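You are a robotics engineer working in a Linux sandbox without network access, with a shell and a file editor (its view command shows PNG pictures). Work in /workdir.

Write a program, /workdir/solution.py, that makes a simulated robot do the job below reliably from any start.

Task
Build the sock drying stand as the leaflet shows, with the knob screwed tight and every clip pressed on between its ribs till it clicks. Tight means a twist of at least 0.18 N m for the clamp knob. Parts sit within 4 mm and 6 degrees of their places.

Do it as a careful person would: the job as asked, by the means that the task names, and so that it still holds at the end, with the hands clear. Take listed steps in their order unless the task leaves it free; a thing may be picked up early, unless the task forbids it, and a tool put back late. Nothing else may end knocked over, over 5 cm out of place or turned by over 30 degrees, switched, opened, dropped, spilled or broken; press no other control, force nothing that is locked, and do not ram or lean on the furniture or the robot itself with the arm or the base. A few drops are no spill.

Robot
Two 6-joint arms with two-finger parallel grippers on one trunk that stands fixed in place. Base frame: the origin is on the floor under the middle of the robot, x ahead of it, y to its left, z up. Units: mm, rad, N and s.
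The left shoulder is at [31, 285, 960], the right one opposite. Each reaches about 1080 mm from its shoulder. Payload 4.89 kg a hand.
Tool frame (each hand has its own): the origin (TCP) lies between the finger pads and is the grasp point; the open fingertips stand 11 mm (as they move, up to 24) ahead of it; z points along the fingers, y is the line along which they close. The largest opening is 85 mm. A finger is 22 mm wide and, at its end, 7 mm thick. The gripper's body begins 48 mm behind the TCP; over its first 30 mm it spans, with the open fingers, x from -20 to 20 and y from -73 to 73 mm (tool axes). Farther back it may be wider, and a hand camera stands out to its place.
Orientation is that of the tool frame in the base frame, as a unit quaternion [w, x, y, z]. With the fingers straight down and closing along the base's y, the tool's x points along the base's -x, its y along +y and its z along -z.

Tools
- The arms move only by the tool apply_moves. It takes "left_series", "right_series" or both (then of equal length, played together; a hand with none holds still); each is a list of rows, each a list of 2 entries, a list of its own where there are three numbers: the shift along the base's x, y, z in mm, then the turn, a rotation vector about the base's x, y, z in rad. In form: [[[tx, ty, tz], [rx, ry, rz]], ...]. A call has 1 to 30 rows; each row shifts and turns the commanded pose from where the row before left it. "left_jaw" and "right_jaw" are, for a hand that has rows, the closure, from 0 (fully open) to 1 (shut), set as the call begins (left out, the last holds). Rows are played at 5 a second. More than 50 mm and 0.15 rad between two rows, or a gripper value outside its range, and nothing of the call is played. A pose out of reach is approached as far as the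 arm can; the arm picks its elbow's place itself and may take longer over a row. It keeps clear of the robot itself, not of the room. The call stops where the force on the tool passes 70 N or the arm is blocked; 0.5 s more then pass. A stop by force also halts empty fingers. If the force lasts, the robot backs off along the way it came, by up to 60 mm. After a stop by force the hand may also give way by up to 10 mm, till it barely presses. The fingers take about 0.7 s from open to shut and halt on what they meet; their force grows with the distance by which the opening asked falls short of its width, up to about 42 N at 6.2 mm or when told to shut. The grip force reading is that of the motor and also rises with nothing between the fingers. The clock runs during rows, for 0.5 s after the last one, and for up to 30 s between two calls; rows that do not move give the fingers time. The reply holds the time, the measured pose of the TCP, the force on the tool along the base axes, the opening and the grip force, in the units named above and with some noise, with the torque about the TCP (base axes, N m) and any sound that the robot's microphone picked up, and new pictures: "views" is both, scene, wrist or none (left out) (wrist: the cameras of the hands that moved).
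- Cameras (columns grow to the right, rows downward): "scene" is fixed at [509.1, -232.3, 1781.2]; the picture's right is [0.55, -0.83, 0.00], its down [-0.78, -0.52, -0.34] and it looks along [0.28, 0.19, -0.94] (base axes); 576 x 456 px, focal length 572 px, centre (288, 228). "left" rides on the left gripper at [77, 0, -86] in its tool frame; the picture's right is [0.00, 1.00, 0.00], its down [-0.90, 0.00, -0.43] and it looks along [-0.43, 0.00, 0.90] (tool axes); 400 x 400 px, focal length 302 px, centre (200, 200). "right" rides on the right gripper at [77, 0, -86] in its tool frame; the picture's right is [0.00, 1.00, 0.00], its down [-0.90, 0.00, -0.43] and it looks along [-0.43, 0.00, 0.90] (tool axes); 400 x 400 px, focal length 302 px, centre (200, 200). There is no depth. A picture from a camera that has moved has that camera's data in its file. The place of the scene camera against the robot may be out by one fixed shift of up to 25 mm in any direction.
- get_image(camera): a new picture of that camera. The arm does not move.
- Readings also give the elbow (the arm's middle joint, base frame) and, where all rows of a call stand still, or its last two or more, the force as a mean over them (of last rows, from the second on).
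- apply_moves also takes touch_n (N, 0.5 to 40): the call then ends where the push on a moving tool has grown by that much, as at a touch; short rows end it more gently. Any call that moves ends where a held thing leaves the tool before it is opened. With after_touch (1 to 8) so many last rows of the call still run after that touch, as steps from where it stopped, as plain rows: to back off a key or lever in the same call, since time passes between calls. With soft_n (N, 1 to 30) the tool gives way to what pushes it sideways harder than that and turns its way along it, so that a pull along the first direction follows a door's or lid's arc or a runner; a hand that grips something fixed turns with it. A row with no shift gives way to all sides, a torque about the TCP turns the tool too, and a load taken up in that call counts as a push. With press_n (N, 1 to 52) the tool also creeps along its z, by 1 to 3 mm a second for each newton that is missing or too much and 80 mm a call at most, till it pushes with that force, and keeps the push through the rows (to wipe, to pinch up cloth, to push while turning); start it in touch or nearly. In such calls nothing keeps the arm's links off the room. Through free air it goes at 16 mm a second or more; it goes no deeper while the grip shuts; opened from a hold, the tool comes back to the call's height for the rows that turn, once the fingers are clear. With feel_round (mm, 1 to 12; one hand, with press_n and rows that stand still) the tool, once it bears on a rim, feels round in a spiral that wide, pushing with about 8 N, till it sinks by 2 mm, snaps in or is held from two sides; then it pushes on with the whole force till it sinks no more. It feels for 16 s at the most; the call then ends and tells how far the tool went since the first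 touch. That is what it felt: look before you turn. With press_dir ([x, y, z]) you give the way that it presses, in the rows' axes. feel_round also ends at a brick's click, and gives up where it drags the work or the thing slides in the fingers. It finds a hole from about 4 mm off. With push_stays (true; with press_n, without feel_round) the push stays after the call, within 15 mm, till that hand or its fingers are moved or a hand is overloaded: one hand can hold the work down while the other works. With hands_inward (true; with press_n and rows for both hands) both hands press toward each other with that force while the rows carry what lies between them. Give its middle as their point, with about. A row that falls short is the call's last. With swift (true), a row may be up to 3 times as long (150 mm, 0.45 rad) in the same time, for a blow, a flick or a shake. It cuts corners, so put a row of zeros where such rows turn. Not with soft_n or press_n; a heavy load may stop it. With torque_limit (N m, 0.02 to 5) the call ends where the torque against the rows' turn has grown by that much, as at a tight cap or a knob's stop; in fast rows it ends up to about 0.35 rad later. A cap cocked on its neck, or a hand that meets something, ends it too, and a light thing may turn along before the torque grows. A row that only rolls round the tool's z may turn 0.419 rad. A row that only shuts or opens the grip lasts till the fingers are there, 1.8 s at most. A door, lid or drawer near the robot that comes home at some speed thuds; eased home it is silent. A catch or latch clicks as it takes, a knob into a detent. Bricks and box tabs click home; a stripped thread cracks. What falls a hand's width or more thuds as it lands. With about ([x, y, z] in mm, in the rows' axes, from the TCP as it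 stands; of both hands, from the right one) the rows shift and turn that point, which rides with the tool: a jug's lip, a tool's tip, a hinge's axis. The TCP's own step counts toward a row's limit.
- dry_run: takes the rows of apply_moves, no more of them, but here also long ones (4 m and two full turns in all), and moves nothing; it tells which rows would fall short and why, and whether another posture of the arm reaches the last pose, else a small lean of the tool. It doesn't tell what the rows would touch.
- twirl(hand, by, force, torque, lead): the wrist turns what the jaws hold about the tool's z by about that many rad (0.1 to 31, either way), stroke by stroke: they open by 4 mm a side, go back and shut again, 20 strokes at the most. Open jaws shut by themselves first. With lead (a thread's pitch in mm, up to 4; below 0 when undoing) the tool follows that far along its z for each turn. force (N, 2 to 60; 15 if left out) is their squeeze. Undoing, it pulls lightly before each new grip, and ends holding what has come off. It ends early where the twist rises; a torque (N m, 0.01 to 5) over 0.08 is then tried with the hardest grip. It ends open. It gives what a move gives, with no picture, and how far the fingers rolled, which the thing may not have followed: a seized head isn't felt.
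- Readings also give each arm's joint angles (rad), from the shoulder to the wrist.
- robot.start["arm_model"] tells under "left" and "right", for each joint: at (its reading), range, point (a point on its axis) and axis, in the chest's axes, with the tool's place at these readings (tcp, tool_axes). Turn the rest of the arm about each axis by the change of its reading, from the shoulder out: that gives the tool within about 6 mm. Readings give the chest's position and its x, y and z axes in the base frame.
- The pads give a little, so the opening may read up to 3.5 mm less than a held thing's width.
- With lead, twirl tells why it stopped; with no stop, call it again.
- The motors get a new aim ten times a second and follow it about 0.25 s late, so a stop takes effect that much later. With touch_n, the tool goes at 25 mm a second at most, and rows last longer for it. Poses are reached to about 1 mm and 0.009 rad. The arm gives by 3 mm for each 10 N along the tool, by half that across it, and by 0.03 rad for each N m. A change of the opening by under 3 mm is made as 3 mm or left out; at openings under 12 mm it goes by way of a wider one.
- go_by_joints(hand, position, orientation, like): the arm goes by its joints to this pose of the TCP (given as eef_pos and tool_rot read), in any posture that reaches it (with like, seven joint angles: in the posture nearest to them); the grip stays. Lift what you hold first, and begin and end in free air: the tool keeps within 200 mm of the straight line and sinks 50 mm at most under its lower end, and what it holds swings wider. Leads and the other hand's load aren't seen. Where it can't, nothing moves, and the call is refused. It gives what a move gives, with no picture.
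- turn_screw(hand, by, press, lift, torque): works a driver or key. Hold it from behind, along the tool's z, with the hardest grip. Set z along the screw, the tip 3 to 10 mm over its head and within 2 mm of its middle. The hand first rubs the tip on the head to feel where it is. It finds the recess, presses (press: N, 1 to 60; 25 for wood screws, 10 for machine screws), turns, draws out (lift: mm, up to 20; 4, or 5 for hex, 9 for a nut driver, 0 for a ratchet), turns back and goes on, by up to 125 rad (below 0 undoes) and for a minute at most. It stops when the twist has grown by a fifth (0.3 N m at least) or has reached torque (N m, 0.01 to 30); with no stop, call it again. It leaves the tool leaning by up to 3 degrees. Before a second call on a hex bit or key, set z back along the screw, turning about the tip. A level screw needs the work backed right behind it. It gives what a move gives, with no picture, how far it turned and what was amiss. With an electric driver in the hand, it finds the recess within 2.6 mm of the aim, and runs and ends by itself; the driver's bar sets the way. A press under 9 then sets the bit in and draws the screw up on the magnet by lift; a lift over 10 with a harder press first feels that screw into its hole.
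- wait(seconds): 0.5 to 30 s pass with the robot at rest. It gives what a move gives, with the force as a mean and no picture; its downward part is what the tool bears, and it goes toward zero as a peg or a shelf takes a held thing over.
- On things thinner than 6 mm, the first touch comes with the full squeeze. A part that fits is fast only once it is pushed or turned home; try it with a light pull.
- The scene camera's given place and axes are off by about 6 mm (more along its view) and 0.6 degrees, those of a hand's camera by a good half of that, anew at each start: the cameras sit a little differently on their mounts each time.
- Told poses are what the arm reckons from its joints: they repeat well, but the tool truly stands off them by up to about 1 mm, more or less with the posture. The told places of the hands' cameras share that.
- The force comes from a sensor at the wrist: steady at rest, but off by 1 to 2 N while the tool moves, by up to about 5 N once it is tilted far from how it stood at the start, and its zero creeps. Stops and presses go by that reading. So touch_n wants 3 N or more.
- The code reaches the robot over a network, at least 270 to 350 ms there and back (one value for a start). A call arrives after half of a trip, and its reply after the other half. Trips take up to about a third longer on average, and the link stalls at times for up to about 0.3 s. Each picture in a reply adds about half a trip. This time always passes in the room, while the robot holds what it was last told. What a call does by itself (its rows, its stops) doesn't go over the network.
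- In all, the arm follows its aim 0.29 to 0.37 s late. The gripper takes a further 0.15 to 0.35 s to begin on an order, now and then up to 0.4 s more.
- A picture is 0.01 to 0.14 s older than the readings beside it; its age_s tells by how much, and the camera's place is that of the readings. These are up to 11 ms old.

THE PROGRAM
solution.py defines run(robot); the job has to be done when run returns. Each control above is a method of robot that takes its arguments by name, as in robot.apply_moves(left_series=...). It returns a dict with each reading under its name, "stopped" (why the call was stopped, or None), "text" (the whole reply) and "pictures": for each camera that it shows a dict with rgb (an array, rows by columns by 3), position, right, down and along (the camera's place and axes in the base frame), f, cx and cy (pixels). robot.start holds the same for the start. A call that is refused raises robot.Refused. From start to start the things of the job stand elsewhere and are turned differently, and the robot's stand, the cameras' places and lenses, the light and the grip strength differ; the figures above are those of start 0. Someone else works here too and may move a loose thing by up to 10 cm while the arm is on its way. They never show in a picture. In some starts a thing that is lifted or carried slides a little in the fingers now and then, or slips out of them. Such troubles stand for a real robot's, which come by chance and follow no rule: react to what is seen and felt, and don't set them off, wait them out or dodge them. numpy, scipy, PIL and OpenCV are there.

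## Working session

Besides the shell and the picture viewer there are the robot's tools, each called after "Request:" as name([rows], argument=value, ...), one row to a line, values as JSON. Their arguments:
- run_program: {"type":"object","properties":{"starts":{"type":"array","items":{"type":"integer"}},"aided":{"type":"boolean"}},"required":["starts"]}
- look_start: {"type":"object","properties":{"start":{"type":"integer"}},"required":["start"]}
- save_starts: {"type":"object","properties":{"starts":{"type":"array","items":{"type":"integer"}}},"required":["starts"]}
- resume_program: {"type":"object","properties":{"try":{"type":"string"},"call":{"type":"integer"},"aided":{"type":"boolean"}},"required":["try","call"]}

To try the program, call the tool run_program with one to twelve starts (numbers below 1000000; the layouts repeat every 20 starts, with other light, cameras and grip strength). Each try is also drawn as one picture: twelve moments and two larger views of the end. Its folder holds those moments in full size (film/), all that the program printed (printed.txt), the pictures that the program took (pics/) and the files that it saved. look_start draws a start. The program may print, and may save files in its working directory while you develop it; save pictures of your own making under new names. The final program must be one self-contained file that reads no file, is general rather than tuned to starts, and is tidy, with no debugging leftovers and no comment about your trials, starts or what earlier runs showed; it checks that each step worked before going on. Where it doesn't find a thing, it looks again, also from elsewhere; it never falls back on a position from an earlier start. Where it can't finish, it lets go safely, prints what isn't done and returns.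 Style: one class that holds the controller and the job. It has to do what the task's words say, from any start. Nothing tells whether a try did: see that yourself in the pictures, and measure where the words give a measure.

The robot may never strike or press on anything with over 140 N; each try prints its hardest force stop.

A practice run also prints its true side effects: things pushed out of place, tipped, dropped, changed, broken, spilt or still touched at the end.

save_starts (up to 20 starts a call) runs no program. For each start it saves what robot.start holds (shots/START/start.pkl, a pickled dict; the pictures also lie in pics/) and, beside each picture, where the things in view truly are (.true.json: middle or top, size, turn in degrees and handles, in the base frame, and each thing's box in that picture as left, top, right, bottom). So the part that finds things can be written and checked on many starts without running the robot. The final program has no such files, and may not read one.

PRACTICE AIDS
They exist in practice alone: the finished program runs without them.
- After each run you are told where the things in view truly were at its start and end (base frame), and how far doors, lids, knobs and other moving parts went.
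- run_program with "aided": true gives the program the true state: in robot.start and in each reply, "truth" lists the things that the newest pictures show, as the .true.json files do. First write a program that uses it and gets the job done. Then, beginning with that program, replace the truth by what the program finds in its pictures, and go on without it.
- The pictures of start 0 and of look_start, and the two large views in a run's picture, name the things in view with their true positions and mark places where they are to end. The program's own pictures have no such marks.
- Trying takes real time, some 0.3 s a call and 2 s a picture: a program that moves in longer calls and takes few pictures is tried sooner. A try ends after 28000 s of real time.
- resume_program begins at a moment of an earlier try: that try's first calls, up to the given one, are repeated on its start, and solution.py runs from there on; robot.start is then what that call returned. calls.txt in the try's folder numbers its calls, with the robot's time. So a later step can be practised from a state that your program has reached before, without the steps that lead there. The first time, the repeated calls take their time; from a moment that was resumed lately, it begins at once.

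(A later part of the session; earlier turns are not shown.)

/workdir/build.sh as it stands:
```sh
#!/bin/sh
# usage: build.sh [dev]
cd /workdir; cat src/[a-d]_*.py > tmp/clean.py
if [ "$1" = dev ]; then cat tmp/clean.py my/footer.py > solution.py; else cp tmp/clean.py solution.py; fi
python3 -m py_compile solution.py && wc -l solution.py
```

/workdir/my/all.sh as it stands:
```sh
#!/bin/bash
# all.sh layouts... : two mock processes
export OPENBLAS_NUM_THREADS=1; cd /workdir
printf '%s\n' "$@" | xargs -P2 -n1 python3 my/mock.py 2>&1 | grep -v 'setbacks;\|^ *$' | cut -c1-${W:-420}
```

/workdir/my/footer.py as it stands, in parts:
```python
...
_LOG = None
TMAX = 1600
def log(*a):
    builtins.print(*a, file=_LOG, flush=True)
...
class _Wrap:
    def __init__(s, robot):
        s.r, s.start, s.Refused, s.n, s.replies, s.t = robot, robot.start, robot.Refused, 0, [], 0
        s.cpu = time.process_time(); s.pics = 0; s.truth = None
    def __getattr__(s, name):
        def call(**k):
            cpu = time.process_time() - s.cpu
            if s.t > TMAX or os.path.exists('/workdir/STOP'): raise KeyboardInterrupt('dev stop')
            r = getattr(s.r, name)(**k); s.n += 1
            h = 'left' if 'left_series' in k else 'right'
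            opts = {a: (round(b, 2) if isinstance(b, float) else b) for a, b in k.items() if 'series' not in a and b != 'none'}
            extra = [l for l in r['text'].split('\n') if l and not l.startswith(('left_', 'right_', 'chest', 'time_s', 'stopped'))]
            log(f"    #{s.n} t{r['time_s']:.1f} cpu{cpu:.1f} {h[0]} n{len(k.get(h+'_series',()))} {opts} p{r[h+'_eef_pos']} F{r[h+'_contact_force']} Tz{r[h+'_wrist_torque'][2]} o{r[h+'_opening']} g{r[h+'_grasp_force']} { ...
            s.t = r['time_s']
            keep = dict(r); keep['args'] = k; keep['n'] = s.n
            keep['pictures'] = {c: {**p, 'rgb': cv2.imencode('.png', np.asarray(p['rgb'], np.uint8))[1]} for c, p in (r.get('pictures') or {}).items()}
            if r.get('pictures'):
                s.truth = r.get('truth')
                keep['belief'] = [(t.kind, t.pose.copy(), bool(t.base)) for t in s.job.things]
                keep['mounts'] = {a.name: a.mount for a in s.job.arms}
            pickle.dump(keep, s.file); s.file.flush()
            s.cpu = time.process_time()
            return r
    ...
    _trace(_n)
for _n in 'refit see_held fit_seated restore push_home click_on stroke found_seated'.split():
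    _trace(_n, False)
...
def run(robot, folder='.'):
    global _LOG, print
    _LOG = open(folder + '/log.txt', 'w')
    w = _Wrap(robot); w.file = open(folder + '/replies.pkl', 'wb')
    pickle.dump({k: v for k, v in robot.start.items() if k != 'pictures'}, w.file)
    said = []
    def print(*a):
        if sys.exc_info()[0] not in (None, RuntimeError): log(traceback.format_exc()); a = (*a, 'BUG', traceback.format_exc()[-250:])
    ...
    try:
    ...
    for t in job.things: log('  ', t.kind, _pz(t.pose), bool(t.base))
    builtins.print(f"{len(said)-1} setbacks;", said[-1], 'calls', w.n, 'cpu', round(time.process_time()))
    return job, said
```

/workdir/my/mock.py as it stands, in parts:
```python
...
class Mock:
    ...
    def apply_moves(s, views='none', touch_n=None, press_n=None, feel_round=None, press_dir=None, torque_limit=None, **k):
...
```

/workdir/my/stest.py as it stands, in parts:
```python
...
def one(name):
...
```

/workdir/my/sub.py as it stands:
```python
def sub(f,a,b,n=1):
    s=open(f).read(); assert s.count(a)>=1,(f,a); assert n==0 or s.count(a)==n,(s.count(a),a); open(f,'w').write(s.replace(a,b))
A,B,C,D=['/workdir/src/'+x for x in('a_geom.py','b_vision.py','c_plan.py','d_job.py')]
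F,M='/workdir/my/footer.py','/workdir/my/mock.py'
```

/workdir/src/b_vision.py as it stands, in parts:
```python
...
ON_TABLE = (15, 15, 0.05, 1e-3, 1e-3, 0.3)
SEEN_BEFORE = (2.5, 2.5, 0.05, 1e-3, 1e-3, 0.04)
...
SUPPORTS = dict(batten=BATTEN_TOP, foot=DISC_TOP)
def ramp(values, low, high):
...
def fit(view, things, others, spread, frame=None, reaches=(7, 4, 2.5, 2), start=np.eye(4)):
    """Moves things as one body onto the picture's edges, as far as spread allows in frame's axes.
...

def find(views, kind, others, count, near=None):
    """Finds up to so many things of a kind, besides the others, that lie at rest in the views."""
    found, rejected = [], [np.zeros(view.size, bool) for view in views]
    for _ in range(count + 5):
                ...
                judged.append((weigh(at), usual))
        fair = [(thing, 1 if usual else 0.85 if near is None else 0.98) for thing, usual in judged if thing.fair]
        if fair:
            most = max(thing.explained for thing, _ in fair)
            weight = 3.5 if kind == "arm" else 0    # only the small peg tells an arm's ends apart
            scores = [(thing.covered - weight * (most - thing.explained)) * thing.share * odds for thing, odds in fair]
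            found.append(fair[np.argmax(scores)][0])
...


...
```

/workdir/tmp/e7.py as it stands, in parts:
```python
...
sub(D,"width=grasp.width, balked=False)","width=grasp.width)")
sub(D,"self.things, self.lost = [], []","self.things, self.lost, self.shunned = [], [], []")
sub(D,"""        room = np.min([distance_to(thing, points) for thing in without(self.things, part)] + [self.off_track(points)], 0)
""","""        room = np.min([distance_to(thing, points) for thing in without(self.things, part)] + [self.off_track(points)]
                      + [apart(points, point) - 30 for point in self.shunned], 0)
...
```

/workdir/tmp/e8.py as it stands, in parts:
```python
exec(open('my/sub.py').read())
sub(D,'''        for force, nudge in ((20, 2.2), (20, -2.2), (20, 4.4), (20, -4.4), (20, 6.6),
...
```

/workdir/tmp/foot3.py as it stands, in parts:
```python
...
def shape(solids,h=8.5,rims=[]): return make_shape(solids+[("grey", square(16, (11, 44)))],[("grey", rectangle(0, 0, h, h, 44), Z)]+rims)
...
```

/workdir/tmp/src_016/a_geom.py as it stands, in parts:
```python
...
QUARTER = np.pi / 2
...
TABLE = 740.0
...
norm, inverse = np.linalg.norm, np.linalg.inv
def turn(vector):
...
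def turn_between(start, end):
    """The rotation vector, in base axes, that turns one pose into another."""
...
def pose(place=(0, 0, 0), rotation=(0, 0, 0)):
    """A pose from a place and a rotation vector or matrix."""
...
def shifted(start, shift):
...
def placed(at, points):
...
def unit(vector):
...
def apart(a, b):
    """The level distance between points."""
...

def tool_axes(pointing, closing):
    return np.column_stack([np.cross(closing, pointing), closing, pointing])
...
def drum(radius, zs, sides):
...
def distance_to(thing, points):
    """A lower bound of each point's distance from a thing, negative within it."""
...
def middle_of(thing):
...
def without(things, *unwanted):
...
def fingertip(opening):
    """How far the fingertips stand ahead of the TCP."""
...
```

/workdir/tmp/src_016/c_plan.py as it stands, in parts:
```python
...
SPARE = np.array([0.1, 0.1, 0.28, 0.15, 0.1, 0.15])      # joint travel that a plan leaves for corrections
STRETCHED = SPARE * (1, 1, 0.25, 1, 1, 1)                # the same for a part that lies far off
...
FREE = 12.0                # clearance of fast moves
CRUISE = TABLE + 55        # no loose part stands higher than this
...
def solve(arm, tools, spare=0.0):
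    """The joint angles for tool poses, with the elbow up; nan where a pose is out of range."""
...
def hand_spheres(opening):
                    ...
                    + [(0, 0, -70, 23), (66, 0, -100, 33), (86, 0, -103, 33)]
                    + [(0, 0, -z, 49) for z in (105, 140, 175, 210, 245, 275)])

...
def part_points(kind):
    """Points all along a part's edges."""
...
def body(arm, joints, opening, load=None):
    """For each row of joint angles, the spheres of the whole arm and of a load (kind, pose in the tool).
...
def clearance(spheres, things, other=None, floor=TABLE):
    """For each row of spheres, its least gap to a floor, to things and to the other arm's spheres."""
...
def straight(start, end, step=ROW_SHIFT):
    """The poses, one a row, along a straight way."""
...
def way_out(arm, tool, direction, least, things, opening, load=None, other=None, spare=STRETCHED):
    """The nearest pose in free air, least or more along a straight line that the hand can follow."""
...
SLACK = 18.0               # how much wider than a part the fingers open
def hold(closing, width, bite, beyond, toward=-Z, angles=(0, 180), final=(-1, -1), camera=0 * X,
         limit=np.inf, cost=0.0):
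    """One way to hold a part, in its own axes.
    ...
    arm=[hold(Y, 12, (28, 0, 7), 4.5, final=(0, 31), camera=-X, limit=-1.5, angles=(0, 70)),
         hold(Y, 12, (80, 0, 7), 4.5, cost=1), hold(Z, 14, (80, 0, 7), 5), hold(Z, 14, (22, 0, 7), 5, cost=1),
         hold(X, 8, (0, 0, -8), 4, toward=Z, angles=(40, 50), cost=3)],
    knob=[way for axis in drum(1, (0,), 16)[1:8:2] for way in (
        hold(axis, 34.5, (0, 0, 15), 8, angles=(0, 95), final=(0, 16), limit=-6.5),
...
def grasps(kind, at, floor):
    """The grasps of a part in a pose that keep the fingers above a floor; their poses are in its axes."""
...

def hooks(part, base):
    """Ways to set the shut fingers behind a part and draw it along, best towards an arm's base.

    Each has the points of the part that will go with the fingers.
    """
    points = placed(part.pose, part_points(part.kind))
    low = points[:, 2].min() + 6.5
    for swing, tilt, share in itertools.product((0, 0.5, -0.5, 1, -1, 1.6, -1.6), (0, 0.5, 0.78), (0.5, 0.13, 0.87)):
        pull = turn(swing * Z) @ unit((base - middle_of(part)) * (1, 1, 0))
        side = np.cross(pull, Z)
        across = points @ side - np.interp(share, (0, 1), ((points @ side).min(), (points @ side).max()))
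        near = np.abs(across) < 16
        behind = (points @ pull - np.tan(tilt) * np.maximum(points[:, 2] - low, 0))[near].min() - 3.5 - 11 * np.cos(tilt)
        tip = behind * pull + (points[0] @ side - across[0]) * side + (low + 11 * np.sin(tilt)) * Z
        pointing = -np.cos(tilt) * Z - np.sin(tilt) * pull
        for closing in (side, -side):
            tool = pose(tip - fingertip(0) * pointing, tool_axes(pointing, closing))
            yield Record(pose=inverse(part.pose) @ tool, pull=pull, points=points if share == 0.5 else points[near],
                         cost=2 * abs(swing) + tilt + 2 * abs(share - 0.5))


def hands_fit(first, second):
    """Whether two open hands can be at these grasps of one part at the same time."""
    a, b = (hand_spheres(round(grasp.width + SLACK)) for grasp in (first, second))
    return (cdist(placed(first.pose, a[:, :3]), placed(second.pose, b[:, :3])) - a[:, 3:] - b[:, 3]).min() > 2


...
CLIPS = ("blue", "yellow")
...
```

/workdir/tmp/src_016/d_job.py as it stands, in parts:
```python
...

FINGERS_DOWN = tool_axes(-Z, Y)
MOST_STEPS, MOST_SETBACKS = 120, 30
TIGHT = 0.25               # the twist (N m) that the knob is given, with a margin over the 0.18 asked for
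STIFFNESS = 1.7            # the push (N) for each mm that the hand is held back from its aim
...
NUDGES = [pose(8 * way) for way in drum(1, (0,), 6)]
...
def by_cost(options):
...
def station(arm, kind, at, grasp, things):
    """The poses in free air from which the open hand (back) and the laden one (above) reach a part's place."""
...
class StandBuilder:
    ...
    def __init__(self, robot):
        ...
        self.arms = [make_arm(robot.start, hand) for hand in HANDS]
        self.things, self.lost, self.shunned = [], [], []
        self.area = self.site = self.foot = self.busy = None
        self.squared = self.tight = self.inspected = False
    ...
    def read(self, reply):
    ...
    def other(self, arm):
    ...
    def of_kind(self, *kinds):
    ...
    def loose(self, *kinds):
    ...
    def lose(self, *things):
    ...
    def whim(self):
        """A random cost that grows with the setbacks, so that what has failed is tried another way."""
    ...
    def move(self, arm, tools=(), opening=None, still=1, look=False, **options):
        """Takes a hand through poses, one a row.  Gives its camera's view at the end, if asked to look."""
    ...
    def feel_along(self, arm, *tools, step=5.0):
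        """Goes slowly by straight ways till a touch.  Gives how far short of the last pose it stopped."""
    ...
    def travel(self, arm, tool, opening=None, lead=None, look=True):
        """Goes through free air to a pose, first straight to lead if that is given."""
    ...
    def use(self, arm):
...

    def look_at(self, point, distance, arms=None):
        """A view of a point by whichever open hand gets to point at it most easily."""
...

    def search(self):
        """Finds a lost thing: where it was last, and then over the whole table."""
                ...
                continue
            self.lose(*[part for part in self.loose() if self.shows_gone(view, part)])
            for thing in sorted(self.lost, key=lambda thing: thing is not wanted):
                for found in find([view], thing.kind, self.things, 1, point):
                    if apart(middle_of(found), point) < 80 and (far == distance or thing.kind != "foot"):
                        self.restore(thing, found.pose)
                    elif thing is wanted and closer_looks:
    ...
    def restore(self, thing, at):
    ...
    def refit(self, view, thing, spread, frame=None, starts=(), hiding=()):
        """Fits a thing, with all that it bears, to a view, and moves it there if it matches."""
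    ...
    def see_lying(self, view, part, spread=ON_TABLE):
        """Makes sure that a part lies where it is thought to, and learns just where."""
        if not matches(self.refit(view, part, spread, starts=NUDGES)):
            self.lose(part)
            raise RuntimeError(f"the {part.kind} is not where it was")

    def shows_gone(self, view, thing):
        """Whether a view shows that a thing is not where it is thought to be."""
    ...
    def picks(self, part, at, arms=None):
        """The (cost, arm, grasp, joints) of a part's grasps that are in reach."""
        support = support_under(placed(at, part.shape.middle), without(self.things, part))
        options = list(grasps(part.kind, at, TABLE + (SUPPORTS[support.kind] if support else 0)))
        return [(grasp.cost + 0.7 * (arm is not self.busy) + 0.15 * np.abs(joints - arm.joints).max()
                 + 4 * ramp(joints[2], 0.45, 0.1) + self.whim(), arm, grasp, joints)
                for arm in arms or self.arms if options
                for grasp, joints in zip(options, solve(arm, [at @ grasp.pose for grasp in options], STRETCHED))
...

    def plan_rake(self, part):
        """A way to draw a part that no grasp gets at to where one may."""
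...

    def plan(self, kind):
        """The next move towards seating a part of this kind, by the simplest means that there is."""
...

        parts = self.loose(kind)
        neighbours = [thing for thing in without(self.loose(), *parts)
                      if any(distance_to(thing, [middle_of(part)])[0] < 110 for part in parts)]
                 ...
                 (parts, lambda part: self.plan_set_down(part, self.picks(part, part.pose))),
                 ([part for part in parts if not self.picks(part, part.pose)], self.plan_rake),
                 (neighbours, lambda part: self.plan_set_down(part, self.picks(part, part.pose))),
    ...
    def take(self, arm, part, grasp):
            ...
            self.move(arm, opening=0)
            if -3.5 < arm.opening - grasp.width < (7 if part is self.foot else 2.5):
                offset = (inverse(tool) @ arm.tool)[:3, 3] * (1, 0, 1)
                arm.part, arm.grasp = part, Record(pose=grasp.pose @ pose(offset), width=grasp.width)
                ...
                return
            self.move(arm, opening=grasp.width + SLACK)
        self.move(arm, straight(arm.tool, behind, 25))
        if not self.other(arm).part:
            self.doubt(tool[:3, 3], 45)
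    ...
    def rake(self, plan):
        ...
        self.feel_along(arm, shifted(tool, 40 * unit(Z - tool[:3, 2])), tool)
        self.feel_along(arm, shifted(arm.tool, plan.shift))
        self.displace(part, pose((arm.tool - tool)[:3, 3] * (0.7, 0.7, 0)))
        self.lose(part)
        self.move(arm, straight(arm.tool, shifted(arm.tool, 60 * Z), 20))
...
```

View /workdir/tmp/a.png

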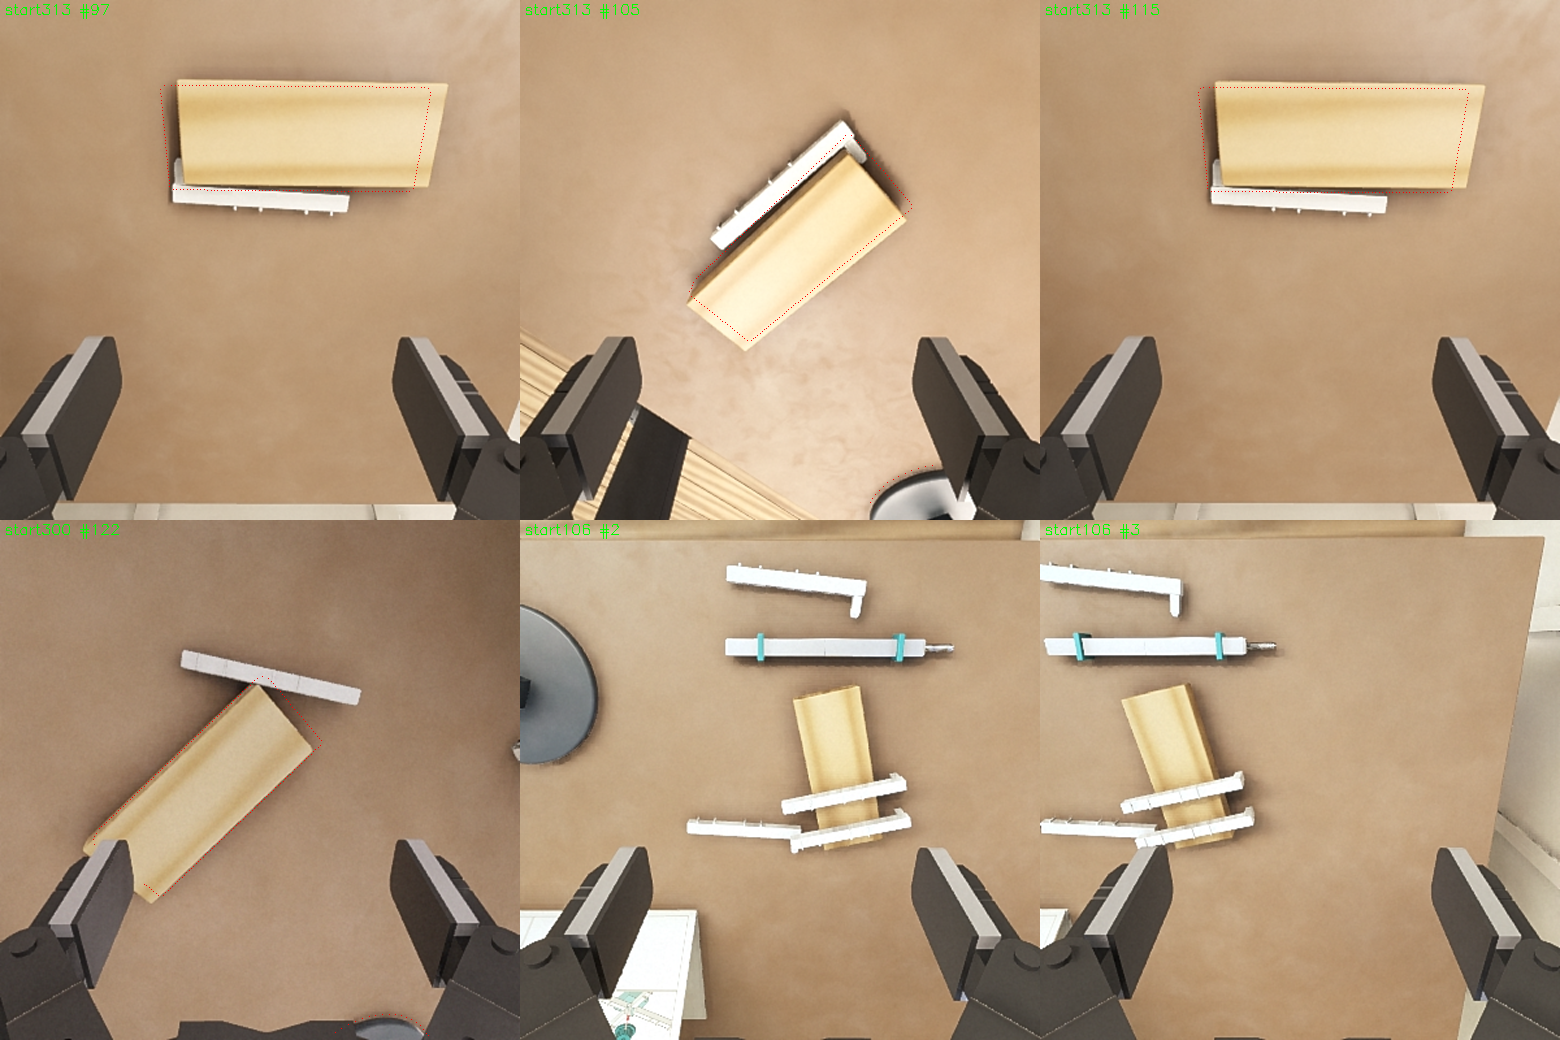

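```bash
cd /workdir; export OPENBLAS_NUM_THREADS=1; python3 - <<'E'
exec(open('my/sub.py').read())
sub(A,'''def tool_axes(pointing, closing):''','''def repeats(at, poses):
    """How many of these poses are much the same as this one."""
    return sum(norm((at - other)[:3, 3]) < 15 and norm(turn_between(at, other)) < 0.2 for other in poses)


def tool_axes(pointing, closing):''')
sub(B,'''def find(views, kind, others, count, near=None):
    """Finds up to so many things of a kind, besides the others, that lie at rest in the views."""
''','''def find(views, kind, others, count, near=None, doubted=()):
    """Finds up to so many things of a kind, besides the others, that lie at rest in the views.

    A thing that is sought near a point may have fallen there; the doubted poses count for less.
    """
''')
sub(B,'''        fair = [(thing, 1 if usual else 0.85 if near is None else 0.98) for thing, usual in judged if thing.fair]
''','''        fair = [(thing, (1 if usual else 0.8 if near is None else 0.97) * 0.75 ** repeats(thing.pose, doubted))
                for thing, usual in judged if thing.fair]
''')
sub(B,'''(most - thing.explained)) * thing.share * odds for thing, odds in fair]''','''(most - thing.explained)) * thing.share ** 2 * odds
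                      for thing, odds in fair]''')
sub(C,'''                    + [(0, 0, -z, 49) for z in''','''                    + [(*centre, 14) for centre in drum(38, (-89,), 12)]
                    + [(0, 0, -z, 49) for z in''')
sub(C,'''hold(Z, 14, (22, 0, 7), 5, cost=1),
         hold(X, 8''','''hold(Z, 14, (22, 0, 7), 5, cost=1),
         hold(Y, 12, (120, 0, 7), 4.5, cost=3), hold(Z, 14, (131, 0, 7), 5, cost=4),
         hold(X, 8''')
s=open(C).read(); i=s.index('def hooks('); j=s.index('def hands_fit')
open(C,'w').write(s[:i]+'''def hooks(part, base):
    """Ways to set the shut fingers behind a part and draw it along, best towards an arm's base.

    Each has the points of the part that will go with the fingers, and tells if those are all.
    """
    points, home = placed(part.pose, part_points(part.kind)), unit((base - middle_of(part)) * (1, 1, 0))
    low, lengthwise = points[:, 2].min() + 6.5, part.pose[:3, part.shape.half.argmax()] * (1, 1, 0)
    pulls = [turn(swing * Z) @ home for swing in (0, 0.5, -0.5, 1, -1, 1.6, -1.6, 2.5, -2.5)]
    pulls += [unit(lengthwise), -unit(lengthwise)] if norm(lengthwise) > 0.5 else []
    for pull, (tilt, flat), share in itertools.product(
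            pulls, ((0, False), (0.5, False), (0.78, False), (0, True)), (0.5, 0.13, 0.87)):
        side = np.cross(pull, Z)
        across = points @ side - np.interp(share, (0, 1), ((points @ side).min(), (points @ side).max()))
        across -= flat * 16 * (share - 0.5)    # the flat of a finger also draws what it only half covers
        near = np.abs(across) < 16
        behind = (points @ pull - np.tan(tilt) * np.maximum(points[:, 2] - low, 0))[near].min()
        tip = ((behind - 3.5 - (18 if flat else 11 * np.cos(tilt))) * pull + (points[0] @ side - across[0]) * side
               + (low + 11 * np.sin(tilt)) * Z)
        pointing, whole = -np.cos(tilt) * Z - np.sin(tilt) * pull, share == 0.5 or near.mean() > 0.6
        for closing in (pull, -pull) if flat else (side, -side):
            tool = pose(tip - fingertip(0) * pointing, tool_axes(pointing, closing))
            yield Record(pose=inverse(part.pose) @ tool, pull=pull, whole=whole, points=points if whole else points[near],
                         cost=2 * norm(pull - home) + tilt + flat + 2 * abs(share - 0.5))


'''+s[j:])
s=open(D).read(); i=s.index('    def plan_rake('); j=s.index('    def plan(self')
open(D,'w').write(s[:i]+'''    def plan_rake(self, part, suits=None):
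        """A way to draw a part that no grasp gets at to where one may, or to a place that is sure to suit."""
        things = without(self.things, part)
        options = [(hook.cost + apart(middle_of(part), arm.base) / 50 - length / 50 + self.whim(), arm, hook, length)
                   for arm in self.arms for hook in hooks(part, arm.base) if hook.whole or not suits
                   for length in (45, 75, 110)]
        for cost, arm, hook, length in by_cost(options):
            tool, shifts = part.pose @ hook.pose, np.linspace(0, length * hook.pull, 8)
            joints, points = solve(arm, [shifted(tool, shift) for shift in shifts], STRETCHED), hook.points + shifts[:, None]
            if np.isnan(joints).any() or repeats(tool, self.in_vain) or points[-1, :, 0].min() < self.area[0][0]:
                continue
            gaps = np.min([distance_to(thing, points.reshape(-1, 3)) for thing in things], 0).reshape(8, -1).min(1)
            if gaps.min() > min(gaps[0], 0) - 1 and clearance(body(arm, joints, 0), things).min() > 2:
                back = way_out(arm, tool, -tool[:3, 2], 48, self.things, 0)
                if back is not None and (not suits or suits(part, shifted(part.pose, 0.85 * shifts[-1]))):
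                    return Record(cost=cost, part=part, arm=arm, hook=hook, back=back, shift=shifts[-1])
        return None

'''+s[j:])
sub(D,'''        parts = self.loose(kind)
        neighbours''','''        def within_grasp(part, at):
            return any(station(arm, kind, at, grasp, without(self.things, part))
                       for _, arm, grasp, _ in by_cost(self.picks(part, at)))

        parts = self.loose(kind)
        neighbours''')
sub(D,'''                 ([part for part in parts if not self.picks''','''                 (parts, lambda part: self.plan_rake(part, within_grasp)),
                 ([part for part in parts if not self.picks''')
sub(D,'''        self.things, self.lost, self.shunned = [], [], []
''','''        self.things, self.lost = [], []
        self.in_vain, self.shunned = [], []    # poses of hands and parts, and places, that have come to nothing
''')
sub(D,'''        options = list(grasps(part.kind, at, TABLE + (SUPPORTS[support.kind] if support else 0)))
        return [(grasp.cost + 0.7 * (arm is not self.busy) + 0.15 * np.abs(joints - arm.joints).max()
                 + 4 * ramp(joints[2], 0.45, 0.1) + self.whim(), arm, grasp, joints)
''','''        options = [grasp for grasp in grasps(part.kind, at, TABLE + (SUPPORTS[support.kind] if support else 0))
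                   if part is self.foot or repeats(at @ grasp.pose, self.in_vain) < 2]
        return [(grasp.cost + 0.7 * (arm is not self.busy) + 0.15 * np.abs(joints - arm.joints).max()
                 + 4 * ramp(joints[2], 0.45, 0.1) + 3 * repeats(at @ grasp.pose, self.in_vain) + self.whim(),
                 arm, grasp, joints)
''')
sub(D,'''            if -3.5 < arm.opening - grasp.width < (7 if part is self.foot else 2.5):
''','''            least, most = dict(foot=(-3.5, 7), arm=(-1.3, 1.3)).get(part.kind, (-3.5, 2.5))
            if least < arm.opening - grasp.width < most:
''')
sub(D,'''            self.move(arm, opening=grasp.width + SLACK)
        self.move(arm, straight(arm.tool, behind, 25))
''','''            self.in_vain.append(part.pose)
            self.move(arm, opening=grasp.width + SLACK)
        self.in_vain.append(tool)
        self.move(arm, straight(arm.tool, behind, 25))
''')
sub(D,'''starts=NUDGES)):
            self.lose(part)
''','''starts=NUDGES)):
            self.in_vain.append(part.pose)
            self.lose(part)
''')
sub(D,'''        self.feel_along(arm, shifted(arm.tool, plan.shift))
''','''        self.feel_along(arm, shifted(arm.tool, plan.shift))
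        self.in_vain.append(tool)    # unless the part has gone along, and so needs another hook anyway
''')
s=open(D).read(); i=s.index('    def look_at('); j=s.index('    def search(')
open(D,'w').write(s[:i]+'''    def look_at(self, point, distance, arms=None, drawback=lambda eye: 0):
        """A view of a point by whichever open hand gets to point at it most easily."""
        options = []
        for arm, tilt, swing, further in itertools.product(
                arms or self.arms, (0, 0.3, 0.6, 0.9), (0, 0.35, -0.35), (0, 80, 160)):
            outward = unit((point - arm.base) * (1, 1, 0))
            lean = turn(tilt * np.cross(outward, Z) + swing * outward)
            place = point + (distance + further) * lean[:, 2]
            tools = [pose(place, lean @ turn(k * QUARTER / 2 * Z) @ FINGERS_DOWN) for k in range(8)]
            for tool, joints in zip(tools, solve(arm, tools, SPARE)):
                if not np.isnan(joints[0]):
                    cost = (3 * (tilt + abs(swing)) + further / 40 + (arm is not self.busy) + apart(point, arm.base) / 300
                            + np.abs(joints - arm.joints).max() / 2 + drawback(placed(tool, CAMERA)) + 2 * self.whim())
                    options.append((cost, arm, tool, joints))
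        for _, arm, tool, joints in by_cost(options):
            if clearance(body(arm, joints, 85), self.things, arm.neighbour, CRUISE)[0] > FREE:
                self.use(arm)
                return self.travel(arm, tool, 85)
        return None

    def second_look(self, first, part):
        """The pose of a part after a look from another side: from one alone, its ways of resting look alike."""
        point, lengthwise = middle_of(part), part.pose[:3, part.shape.half.argmax()]

        def sameness(eye):
            return 12 * ramp(norm(np.cross(unit(eye - point) - unit(first.eye - point), lengthwise)), 0.6, 0.1)

        view = self.look_at(point, 150, drawback=sameness)
        found = find([view, first], part.kind, self.things, 1, point, self.in_vain) if view else []
        return next((other.pose for other in found if apart(middle_of(other), point) < 60), part.pose)

'''+s[j:])
sub(D,'''            self.lose(*[part for part in self.loose() if self.shows_gone(view, part)])
''','''            for batten in self.of_kind("batten"):    # it may have been nudged
                if fit(view, [batten], [view.gripper], SEEN_BEFORE).count > 100:
                    self.refit(view, batten, ON_TABLE, starts=NUDGES)
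            self.lose(*[part for part in self.loose() if self.shows_gone(view, part)])
''')
sub(D,'''thing.kind, self.things, 1, point):''','''thing.kind, self.things, 1, point, self.in_vain):''')
sub(D,'''                        self.restore(thing, found.pose)''','''                        self.restore(thing, found.pose if thing is self.foot else self.second_look(view, found))''')
sub(D,'''FINGERS_DOWN = tool_axes(-Z, Y)
''','''FINGERS_DOWN = tool_axes(-Z, Y)
CAMERA = (77, 0, -86)      # where a hand's camera rides, in tool axes
''')
sub(F,"'refit see_held","'second_look refit see_held")
E
python3 my/score.py 010,016 find 2>&1| tail -8 | cut -c1-300; python3 my/stest.py 2>&1 | grep 'MISS\|YAW\|rror' | cut -c1-200; cat my/mock.py | sed -n 1,200p | cut -c1-220 | grep -n "find\|view\|def " | head -50
```

```text
arm Counter({'ok': 80, 'wrong': 10}) ['107#3w', '117#3w', '300#111w', '300#113w', '300#115w', '300#122w', '313#101w', '313#105w', '313#107w', '313#123w']
blue Counter({'ok': 72, 'none': 2, 'wrong': 1}) ['112#5n', '112#109w', '112#147n']
foot Counter({'ok': 38, 'none': 3}) ['114#180n', '114#182n', '114#185n']
hub Counter({'ok': 13}) []
knob Counter({'ok': 21, 'wrong': 2}) ['112#5w', '301#6w']
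pole Counter({'ok': 18}) []
yellow Counter({'ok': 19}) []
010_start106 lay6 n18 area [ 623. -428.] [1062.  496.] batten[np.float64(438.0)] worst2.1 minshare0.60 10s YAW arm [899.0, 400.0, 762.0] 179
8:def faces_of(shape):
21:def render(eye, axes, things):
46:    def __init__(s, layout, seed, p):
54:    def ev(s, m): s.events.append(f'{s.t:.0f}s {m}'); log('    ** mock:', m)
55:    def group(s, b): return [b] + [p for t in s.things if t.base is b for p in s.group(t)]
56:    def scatter(s, part, centre, radius, rests=None):
67:    def seat_for(s, part, at, tol):
77:    def floor(s, kind, rel):
82:    def hits(s, a, tool, joints):
94:    def jaw(s, a, want):
119:    def apply_moves(s, views='none', touch_n=None, press_n=None, feel_round=None, press_dir=None, torque_limit=None, **k):
168:        if views == 'wrist':
```

```bash
cd /workdir; export OPENBLAS_NUM_THREADS=1; python3 - <<'E'
exec(open('my/sub.py').read())
sub(F,'''TMAX = 1600
''','''TMAX = 2600
DROP = 0.0
import random
''')
sub(F,'''            r = getattr(s.r, name)(**k); s.n += 1
            h = 'left' if 'left_series' in k else 'right'
''','''            h = 'left' if 'left_series' in k else 'right'
            held = s.job.arms[h == 'right'].part
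            rows = k.get(h + '_series', ())
            if (held and held.kind != 'foot' and len(rows) > 9 and not k.keys() & {'touch_n', 'press_n', 'torque_limit'}
                    and s.drops < 7 and s.dice.random() < DROP * (1.5 if held.kind not in CLIPS else 1)):
                cut = s.dice.randrange(3, len(rows) - 3); s.drops += 1
                s.r.apply_moves(**{h + '_series': rows[:cut]})
                s.r.apply_moves(**{h + '_series': rows[cut:cut + 3], h + '_jaw': max(0.0, 1 - (s.job.arms[h == 'right'].opening + 12) / 85)})
                k = {h + '_series': [[[0, 0, 0], [0, 0, 0]]], h + '_jaw': 1.0}; log('** dropped on purpose')
            r = getattr(s.r, name)(**k); s.n += 1
''')
sub(F,'''s.pics = 0; s.truth = None''','''s.pics = 0; s.truth = None; s.drops = 0; s.dice = random.Random(os.getcwd() + str(robot.start['left_eef_pos']))''')
sub(F,'''builtins.print(f"{len(said)-1} setbacks;"''','''builtins.print(f"{len(said)-1} setbacks; {w.drops} drops;"''')
E
./build.sh dev; P=0.12 W=260 my/all.sh 0:1 1:2 2:1 3:1 4:1 5:1 6:2 7:1 9:1 12:2 14:1 17:1 2>&1 | tail -40
```

```text
2057 solution.py
== 0:1: built 15/15 screw 37.9 stops 23 presses 10 sim 797s wall 42s 584s moved blue; 728s slid; 735s HIT hand-table; 754s slip yellow 
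      585s the blue is not where it was. 754s the yellow slipped out of the hand.
== 1:2: built 15/15 screw 37.9 stops 16 presses 12 sim 858s wall 45s 120s slip arm; 194s slip arm; 544s moved blue; 572s slid; 668s moved blue; 798s slid 
      120s the arm slipped out of the hand. 194s the arm slipped out of the hand. 546s the blue is not where it was. 670s the blue is not where it was.
== 2:1: built 15/15 screw 37.9 stops 26 presses 9 sim 782s wall 36s 158s slid; 596s slip blue 
      596s the blue slipped out of the hand.
== 3:1: built 15/15 screw 37.9 stops 39 presses 38 sim 878s wall 37s 834s slid 
      131s the fingers did not get the arm.
== 4:1: built 15/15 screw 37.9 stops 32 presses 14 sim 986s wall 51s 241s moved arm; 320s slid; 397s moved arm; 447s slid; 718s moved blue; 744s slip blue; 812s moved yellow 
      197s the arm does not go into its seat. 244s the arm is not where it was. 399s the arm is not where it was. 720s the blue is not where it was. 744s the blue slipped out of the hand. 815s the yellow is not where it was.
== 5:1: built 15/15 screw 37.9 stops 29 presses 64 sim 1444s wall 74s 92s moved hub; 164s slip arm; 299s slip arm; 359s moved blue; 601s slip blue; 695s slid; 763s slid; 904s slip yellow; 937s slid; 947s moved yellow 
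      94s the hub is not where it was. 164s the arm slipped out of the hand. 299s the arm slipped out of the hand. 362s the blue is not where it was. 601s the blue slipped out of the hand. 904s the yellow slipped out of the hand. 948s the yellow is not where i
== 6:2: built 15/15 screw 37.9 stops 24 presses 10 sim 875s wall 56s 189s DROP arm; 412s slid; 595s slip blue 
      191s the arm did not stay in its seat. 262s there is no free way for the hand. 595s the blue slipped out of the hand.
== 7:1: built 15/15 screw 37.9 stops 30 presses 39 sim 992s wall 48s 65s slip pole; 260s slid; 312s slip arm; 360s slid; 557s moved blue 
      65s the pole slipped out of the hand. 312s the arm slipped out of the hand. 559s the blue is not where it was.
== 9:1: built 15/15 screw 37.9 stops 22 presses 8 sim 1035s wall 61s 114s moved blue; 357s slip arm; 412s slid; 697s slip blue; 795s moved blue; 827s moved blue 
      117s the blue is not where it was. 174s the foot sits askew in the hand. 357s the arm slipped out of the hand. 697s the blue slipped out of the hand. 799s the blue is not where it was. 828s the blue is not where it was.
== 12:2: built 15/15 screw 37.9 stops 19 presses 9 sim 873s wall 51s 39s slid; 98s moved pole; 613s moved blue; 720s slid; 791s moved yellow 
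      102s the pole is not where it was. 616s the blue is not where it was. 797s the yellow is not where it was.
== 14:1: built 15/15 screw 37.9 stops 52 presses 32 sim 1180s wall 58s 38s slip blue; 43s moved yellow; 90s slid; 388s slip arm; 977s slip yellow; 1094s slip yellow 
      38s the blue slipped out of the hand. 234s the pole does not go into its seat. 388s the arm slipped out of the hand. 871s the yellow is not where it was. 977s the yellow slipped out of the hand. 1094s the yellow slipped out of the hand.
== 17:1: built 10/15 screw 37.9 stops 74 presses 3 sim 1140s wall 67s 82s slid; 233s slip pole; 518s moved arm; 544s slid; 592s moved blue; 1060s moved blue 
      233s the pole slipped out of the hand. 520s the arm is not where it was. 752s the blue is not where it was. 795s the blue is not where it was. 863s the fingers did not get the blue. 914s the blue is not where it was. 974s the blue is nowhere to be seen. 
```

```bash
cd /workdir; grep -n -v '^    #\|refit \(pole\|hub\|arm\)\|found_seated' tmp/m17_1/log.txt | awk -F: '$1>480' | cut -c1-190 | sed -n 1,90p | grep -n "" | cut -d: -f2- | head -90; sed -n 54,66p my/mock.py | cut -c1-220
```

```text
482:  refit blue@[893.0, -248.0, 740.0] -> fit(n134 s0.72 w0.26) err[0.1, 1.6, 0.4] yaw90/90 tilt0/5
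483:!! Setback: the blue is not where it was.
484:search 
488:  second_look blue@[894.0, -247.0, 740.0] -> [908.7, -249.8, 770.5] hd-90.1 up[0.0, 0.92, -0.39] err[0.5, 1.9, 0.4] yaw84/90 tilt0/5
489:  restore blue@[909.0, -250.0, 771.0] -> None err[-8.8, -0.3, -5.9] yaw-90/90 tilt113/5
490:carry_out plan(blue@[773.0, 223.0, 740.0] up[-0.0, -0.0, 1.0] left w21 dir[0.0, 0.0, -1.0] cost2.6 seat@[644.0, -29.0, 920.0])
493:  refit blue@[773.0, 223.0, 740.0] -> fit(n139 s1.00 w1.00) err[-0.1, 0.1, 0.1] yaw150/150 tilt0/0
494:take left blue@[773.0, 223.0, 740.0] .
497:seat_part left . [773.1, 223.4, 873.3] hd150.0 up[-0.0, 0.0, -1.0]
499:  see_held blue@[644.0, -29.0, 989.0] -> None err[-0.0, 0.0, -0.0] yaw168/167 tilt0/0
509:  push_home blue@[644.0, -29.0, 923.0] -> True err[0.2, 0.1, -65.5] yaw167/167 tilt0/0
511:  click_on blue@[644.0, -29.0, 920.0] arm@[696.0, -41.0, 954.0] -> True err[0.2, 0.1, -68.7] yaw167/167 tilt0/0
520:carry_out plan(blue@[758.0, 298.0, 740.0] up[0.0, 0.0, 1.0] left w21 dir[0.13, 0.22, -0.97] cost2.3 seat@[731.0, 26.0, 920.0])
522:  refit blue@[758.0, 298.0, 740.0] -> fit(n91 s0.00 w0.02) err[46.2, -77.1, -0.1] yaw60/60 tilt0/0
523:!! Setback: the blue is not where it was.
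524:search 
529:  second_look blue@[712.0, 375.0, 740.0] -> [711.8, 375.3, 740.0] hd59.7 up[0.0, 0.0, 1.0] err[0.1, -0.0, -0.1] yaw60/60 tilt0/0
530:  restore blue@[712.0, 375.0, 740.0] -> None err[-0.0, 0.0, -0.1] yaw60/60 tilt0/0
531:carry_out plan(blue@[712.0, 375.0, 740.0] up[0.0, 0.0, 1.0] left w21 dir[-0.0, 0.0, -1.0] cost2.5 seat@[731.0, 26.0, 920.0])
533:  refit blue@[712.0, 375.0, 740.0] -> fit(n139 s1.00 w1.00) err[-0.0, -0.1, -0.1] yaw60/60 tilt0/0
534:take left blue@[712.0, 375.0, 740.0] .
537:seat_part left . [711.8, 375.3, 873.3] hd59.7 up[-0.0, -0.0, -1.0]
539:  see_held blue@[731.0, 26.0, 989.0] -> None err[0.1, -0.1, -0.2] yaw78/78 tilt0/0
549:  push_home blue@[731.0, 26.0, 923.0] -> True err[0.3, -0.4, -66.5] yaw78/78 tilt0/0
551:  click_on blue@[731.0, 26.0, 920.0] arm@[720.0, -26.0, 954.0] -> True err[0.3, -0.4, -69.3] yaw78/78 tilt0/0
560:carry_out plan(blue@[909.0, -250.0, 771.0] up[0.0, 0.9, -0.4] right w16 dir[-0.0, -0.0, -1.0] cost4.2 HANDOVER@[735.0, -324.0, 1059.0] seat@[699.0, -116.0, 920.0])
563:  refit blue@[913.0, -246.0, 771.0] -> fit(n168 s0.64 w0.55) err[-4.1, 1.0, -5.9] yaw-85/90 tilt113/5
564:take right blue@[913.0, -246.0, 771.0] .
567:hand_over right plan(blue@[913.0, -246.0, 771.0] up[-0.0, 0.9, -0.4] right w16 dir[0.0, 0.0, -1.0] cost4.2 HANDOVER@[735.0, -324.0, 1059.0] seat@[699.0, -116.0, 920.0]) [876.6, -249.5, 8
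569:  see_held blue@[735.0, -324.0, 1058.0] -> None err[0.4, 6.6, -1.7] yaw-180/0 tilt66/58
571:  refit blue@[733.0, -322.0, 1055.0] -> fit(n74 s0.57 w0.47) err[-1.9, 8.6, -4.6] yaw-179/0 tilt66/58
572:take left blue@[733.0, -322.0, 1055.0] .
577:!! Setback: the fingers did not get the blue.
578:put_away right
579:let_go right
585:search 
593:  second_look blue@[739.0, -274.0, 771.0] -> [738.8, -273.6, 770.5] hd6.7 up[0.0, 0.92, -0.39] err[2.0, 9.3, -14.1] yaw7/0 tilt113/58
594:  restore blue@[739.0, -274.0, 771.0] -> None err[2.0, 9.3, -14.1] yaw7/0 tilt113/58
595:carry_out plan(blue@[739.0, -274.0, 771.0] up[0.0, 0.9, -0.4] right w16 dir[-0.1, 0.86, -0.5] cost8.3 SETDOWN@[773.2, 253.4, 740.0] hd90.0 up[0.0, 0.0, 1.0])
597:  refit blue@[739.0, -274.0, 771.0] -> fit(n116 s0.26 w0.27) err[2.0, 9.3, -14.1] yaw7/0 tilt113/58
598:!! Setback: the blue is not where it was.
599:search 
615:  refit batten@[826.0, 523.0, 740.0] -> fit(n114 s1.00 w1.00) 
618:  refit batten@[826.0, 523.0, 740.0] -> fit(n159 s1.00 w0.99) 
620:  refit batten@[826.0, 523.0, 740.0] -> fit(n141 s0.99 w0.95) 
621:!! Setback: the blue is nowhere to be seen.
622:search 
638:  refit batten@[826.0, 523.0, 740.0] -> fit(n116 s0.96 w0.93) 
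640:  refit batten@[826.0, 523.0, 740.0] -> fit(n143 s0.94 w0.85) 
642:  refit batten@[826.0, 523.0, 740.0] -> fit(n147 s0.98 w0.97) 
645:  refit batten@[826.0, 522.0, 740.0] -> fit(n156 s1.00 w0.99) 
646:!! Setback: the blue is nowhere to be seen.
647:search 
652:  second_look blue@[729.0, -281.0, 748.0] -> [728.8, -280.9, 748.0] hd-45.9 up[-1.0, -0.0, 0.0] err[7.6, 7.2, -26.3] yaw-109/0 tilt90/58
653:  restore blue@[729.0, -281.0, 748.0] -> None err[7.6, 7.2, -26.3] yaw-109/0 tilt90/58
654:carry_out plan(blue@[729.0, -281.0, 748.0] up[-1.0, -0.0, 0.0] right w21 dir[-0.49, 0.51, -0.71] cost5.4 SETDOWN@[773.2, 253.4, 740.0] hd0.0 up[0.0, 0.0, 1.0])
656:    ** mock: moved blue
658:  refit blue@[729.0, -281.0, 748.0] -> fit(n96 s0.00 w0.02) err[-56.9, -24.5, -25.4] yaw-109/0 tilt90/58
659:!! Setback: the blue is not where it was.
660:search 
679:  refit batten@[826.0, 523.0, 740.0] -> fit(n114 s0.96 w0.87) 
681:  refit batten@[826.0, 523.0, 740.0] -> fit(n144 s0.98 w0.97) 
686:  refit batten@[826.0, 523.0, 740.0] -> fit(n141 s0.99 w0.94) 
687:!! Setback: the blue is nowhere to be seen.
689:!! Not done: 1 x blue, 4 x yellow.
690:END 1139.5220828241686 site [715.0, -45.0, 740.0] hd-13.0 up[0.0, 0.0, 1.0]
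691:   leaflet [1025.8, 115.8, 740.0] hd3.0 up[0.0, 0.0, 1.0] False
692:   batten [825.8, 523.0, 740.0] hd127.5 up[-0.0, 0.0, 1.0] False
693:   hub [715.2, -45.0, 930.0] hd77.4 up[0.0, 0.0, 1.0] True
694:   knob [715.2, -45.0, 968.0] hd-12.6 up[-0.0, 0.0, 1.0] True
695:   arm [710.9, -64.6, 954.0] hd-102.6 up[-0.0, -0.0, 1.0] True
696:   arm [734.7, -49.4, 954.0] hd-12.5 up[-0.0, 0.0, 1.0] True
697:   arm [719.5, -25.6, 954.0] hd77.5 up[0.0, 0.0, 1.0] True
698:   blue [785.8, -60.7, 920.0] hd167.5 up[0.0, -0.0, 1.0] True
699:   blue [644.5, -29.3, 920.1] hd167.4 up[0.0, -0.0, 1.0] True
700:   yellow [773.1, 403.5, 740.0] hd120.5 up[0.0, -0.0, 1.0] False
701:   yellow [900.1, -153.5, 748.0] hd-29.8 up[-1.0, -0.0, 0.0] False
702:   yellow [955.7, -24.8, 740.0] hd73.6 up[-0.0, -0.0, 1.0] False
703:   yellow [1020.8, -144.6, 740.0] hd114.5 up[0.0, -0.0, 1.0] False
704:   wall [0.0, 911.3, 0.0] hd0.0 up[0.0, 0.0, 1.0] False
705:   foot [715.2, -45.0, 740.0] hd-13.0 up[0.0, 0.0, 1.0] False
706:   pole [715.1, -44.9, 752.0] hd-12.6 up[-0.0, 0.0, 1.0] True
707:   arm [695.7, -40.7, 954.1] hd167.4 up[0.0, -0.0, 1.0] True
708:   blue [730.8, 25.6, 920.1] hd77.5 up[0.0, 0.0, 1.0] True
    def ev(s, m): s.events.append(f'{s.t:.0f}s {m}'); log('    ** mock:', m)
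    def group(s, b): return [b] + [p for t in s.things if t.base is b for p in s.group(t)]
    def scatter(s, part, centre, radius, rests=None):
        for k in range(300):
            at = part.pose
            if rests:
                ways = RESTS[part.kind]; w = np.array([1 if x.usual else .15 for x in ways]); at = pose(rotation=s.rng.uniform(0, 7) * Z) @ ways[s.rng.choice(len(ways), p=w / w.sum())].poses[0]
            else:
                at = shifted(at, (0, 0, TABLE - placed(at, part.shape.corners)[:, 2].min())) if part.kind != 'arm' or at[2, 2] < .995 else pose(rotation=heading_of(at) * Z) @ RESTS['arm'][2].poses[0]
            a = s.rng.uniform(0, 7); r = radius * s.rng.uniform(.5, 1) + k / 3
            at = shifted(at, (centre + r * np.array([np.cos(a), np.sin(a), 0]) - placed(at, part.shape.middle)) * (1, 1, 0))
            pts = placed(at, part_points(part.kind))
            if pts[:, 0].min() > 620 and min(apart(pts.mean(0), x.base) for x in s.arms) < 1040 and min(distance_to(t, pts).min() for t in without(s.things, part)) > 4: part.pose = at; return
```

```bash
cd /workdir; python3 - <<'E'
exec(open('my/sub.py').read())
sub(B,"0.75 ** repeats","0.85 ** repeats")
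sub(F,"DROP = 0.0","DROP = 0.0 if 'Mock' in globals() else 0.16")
E
grep -n "footer" my/mock.py | cut -c1-200; ./build.sh dev; rm -rf tmp/src_017; cp -r src tmp/src_017; rm -rf runs/00[1-8]*/pics runs/010*/pics
```

```text
4:exec(open('/workdir/my/footer.py').read())
2057 solution.py
```

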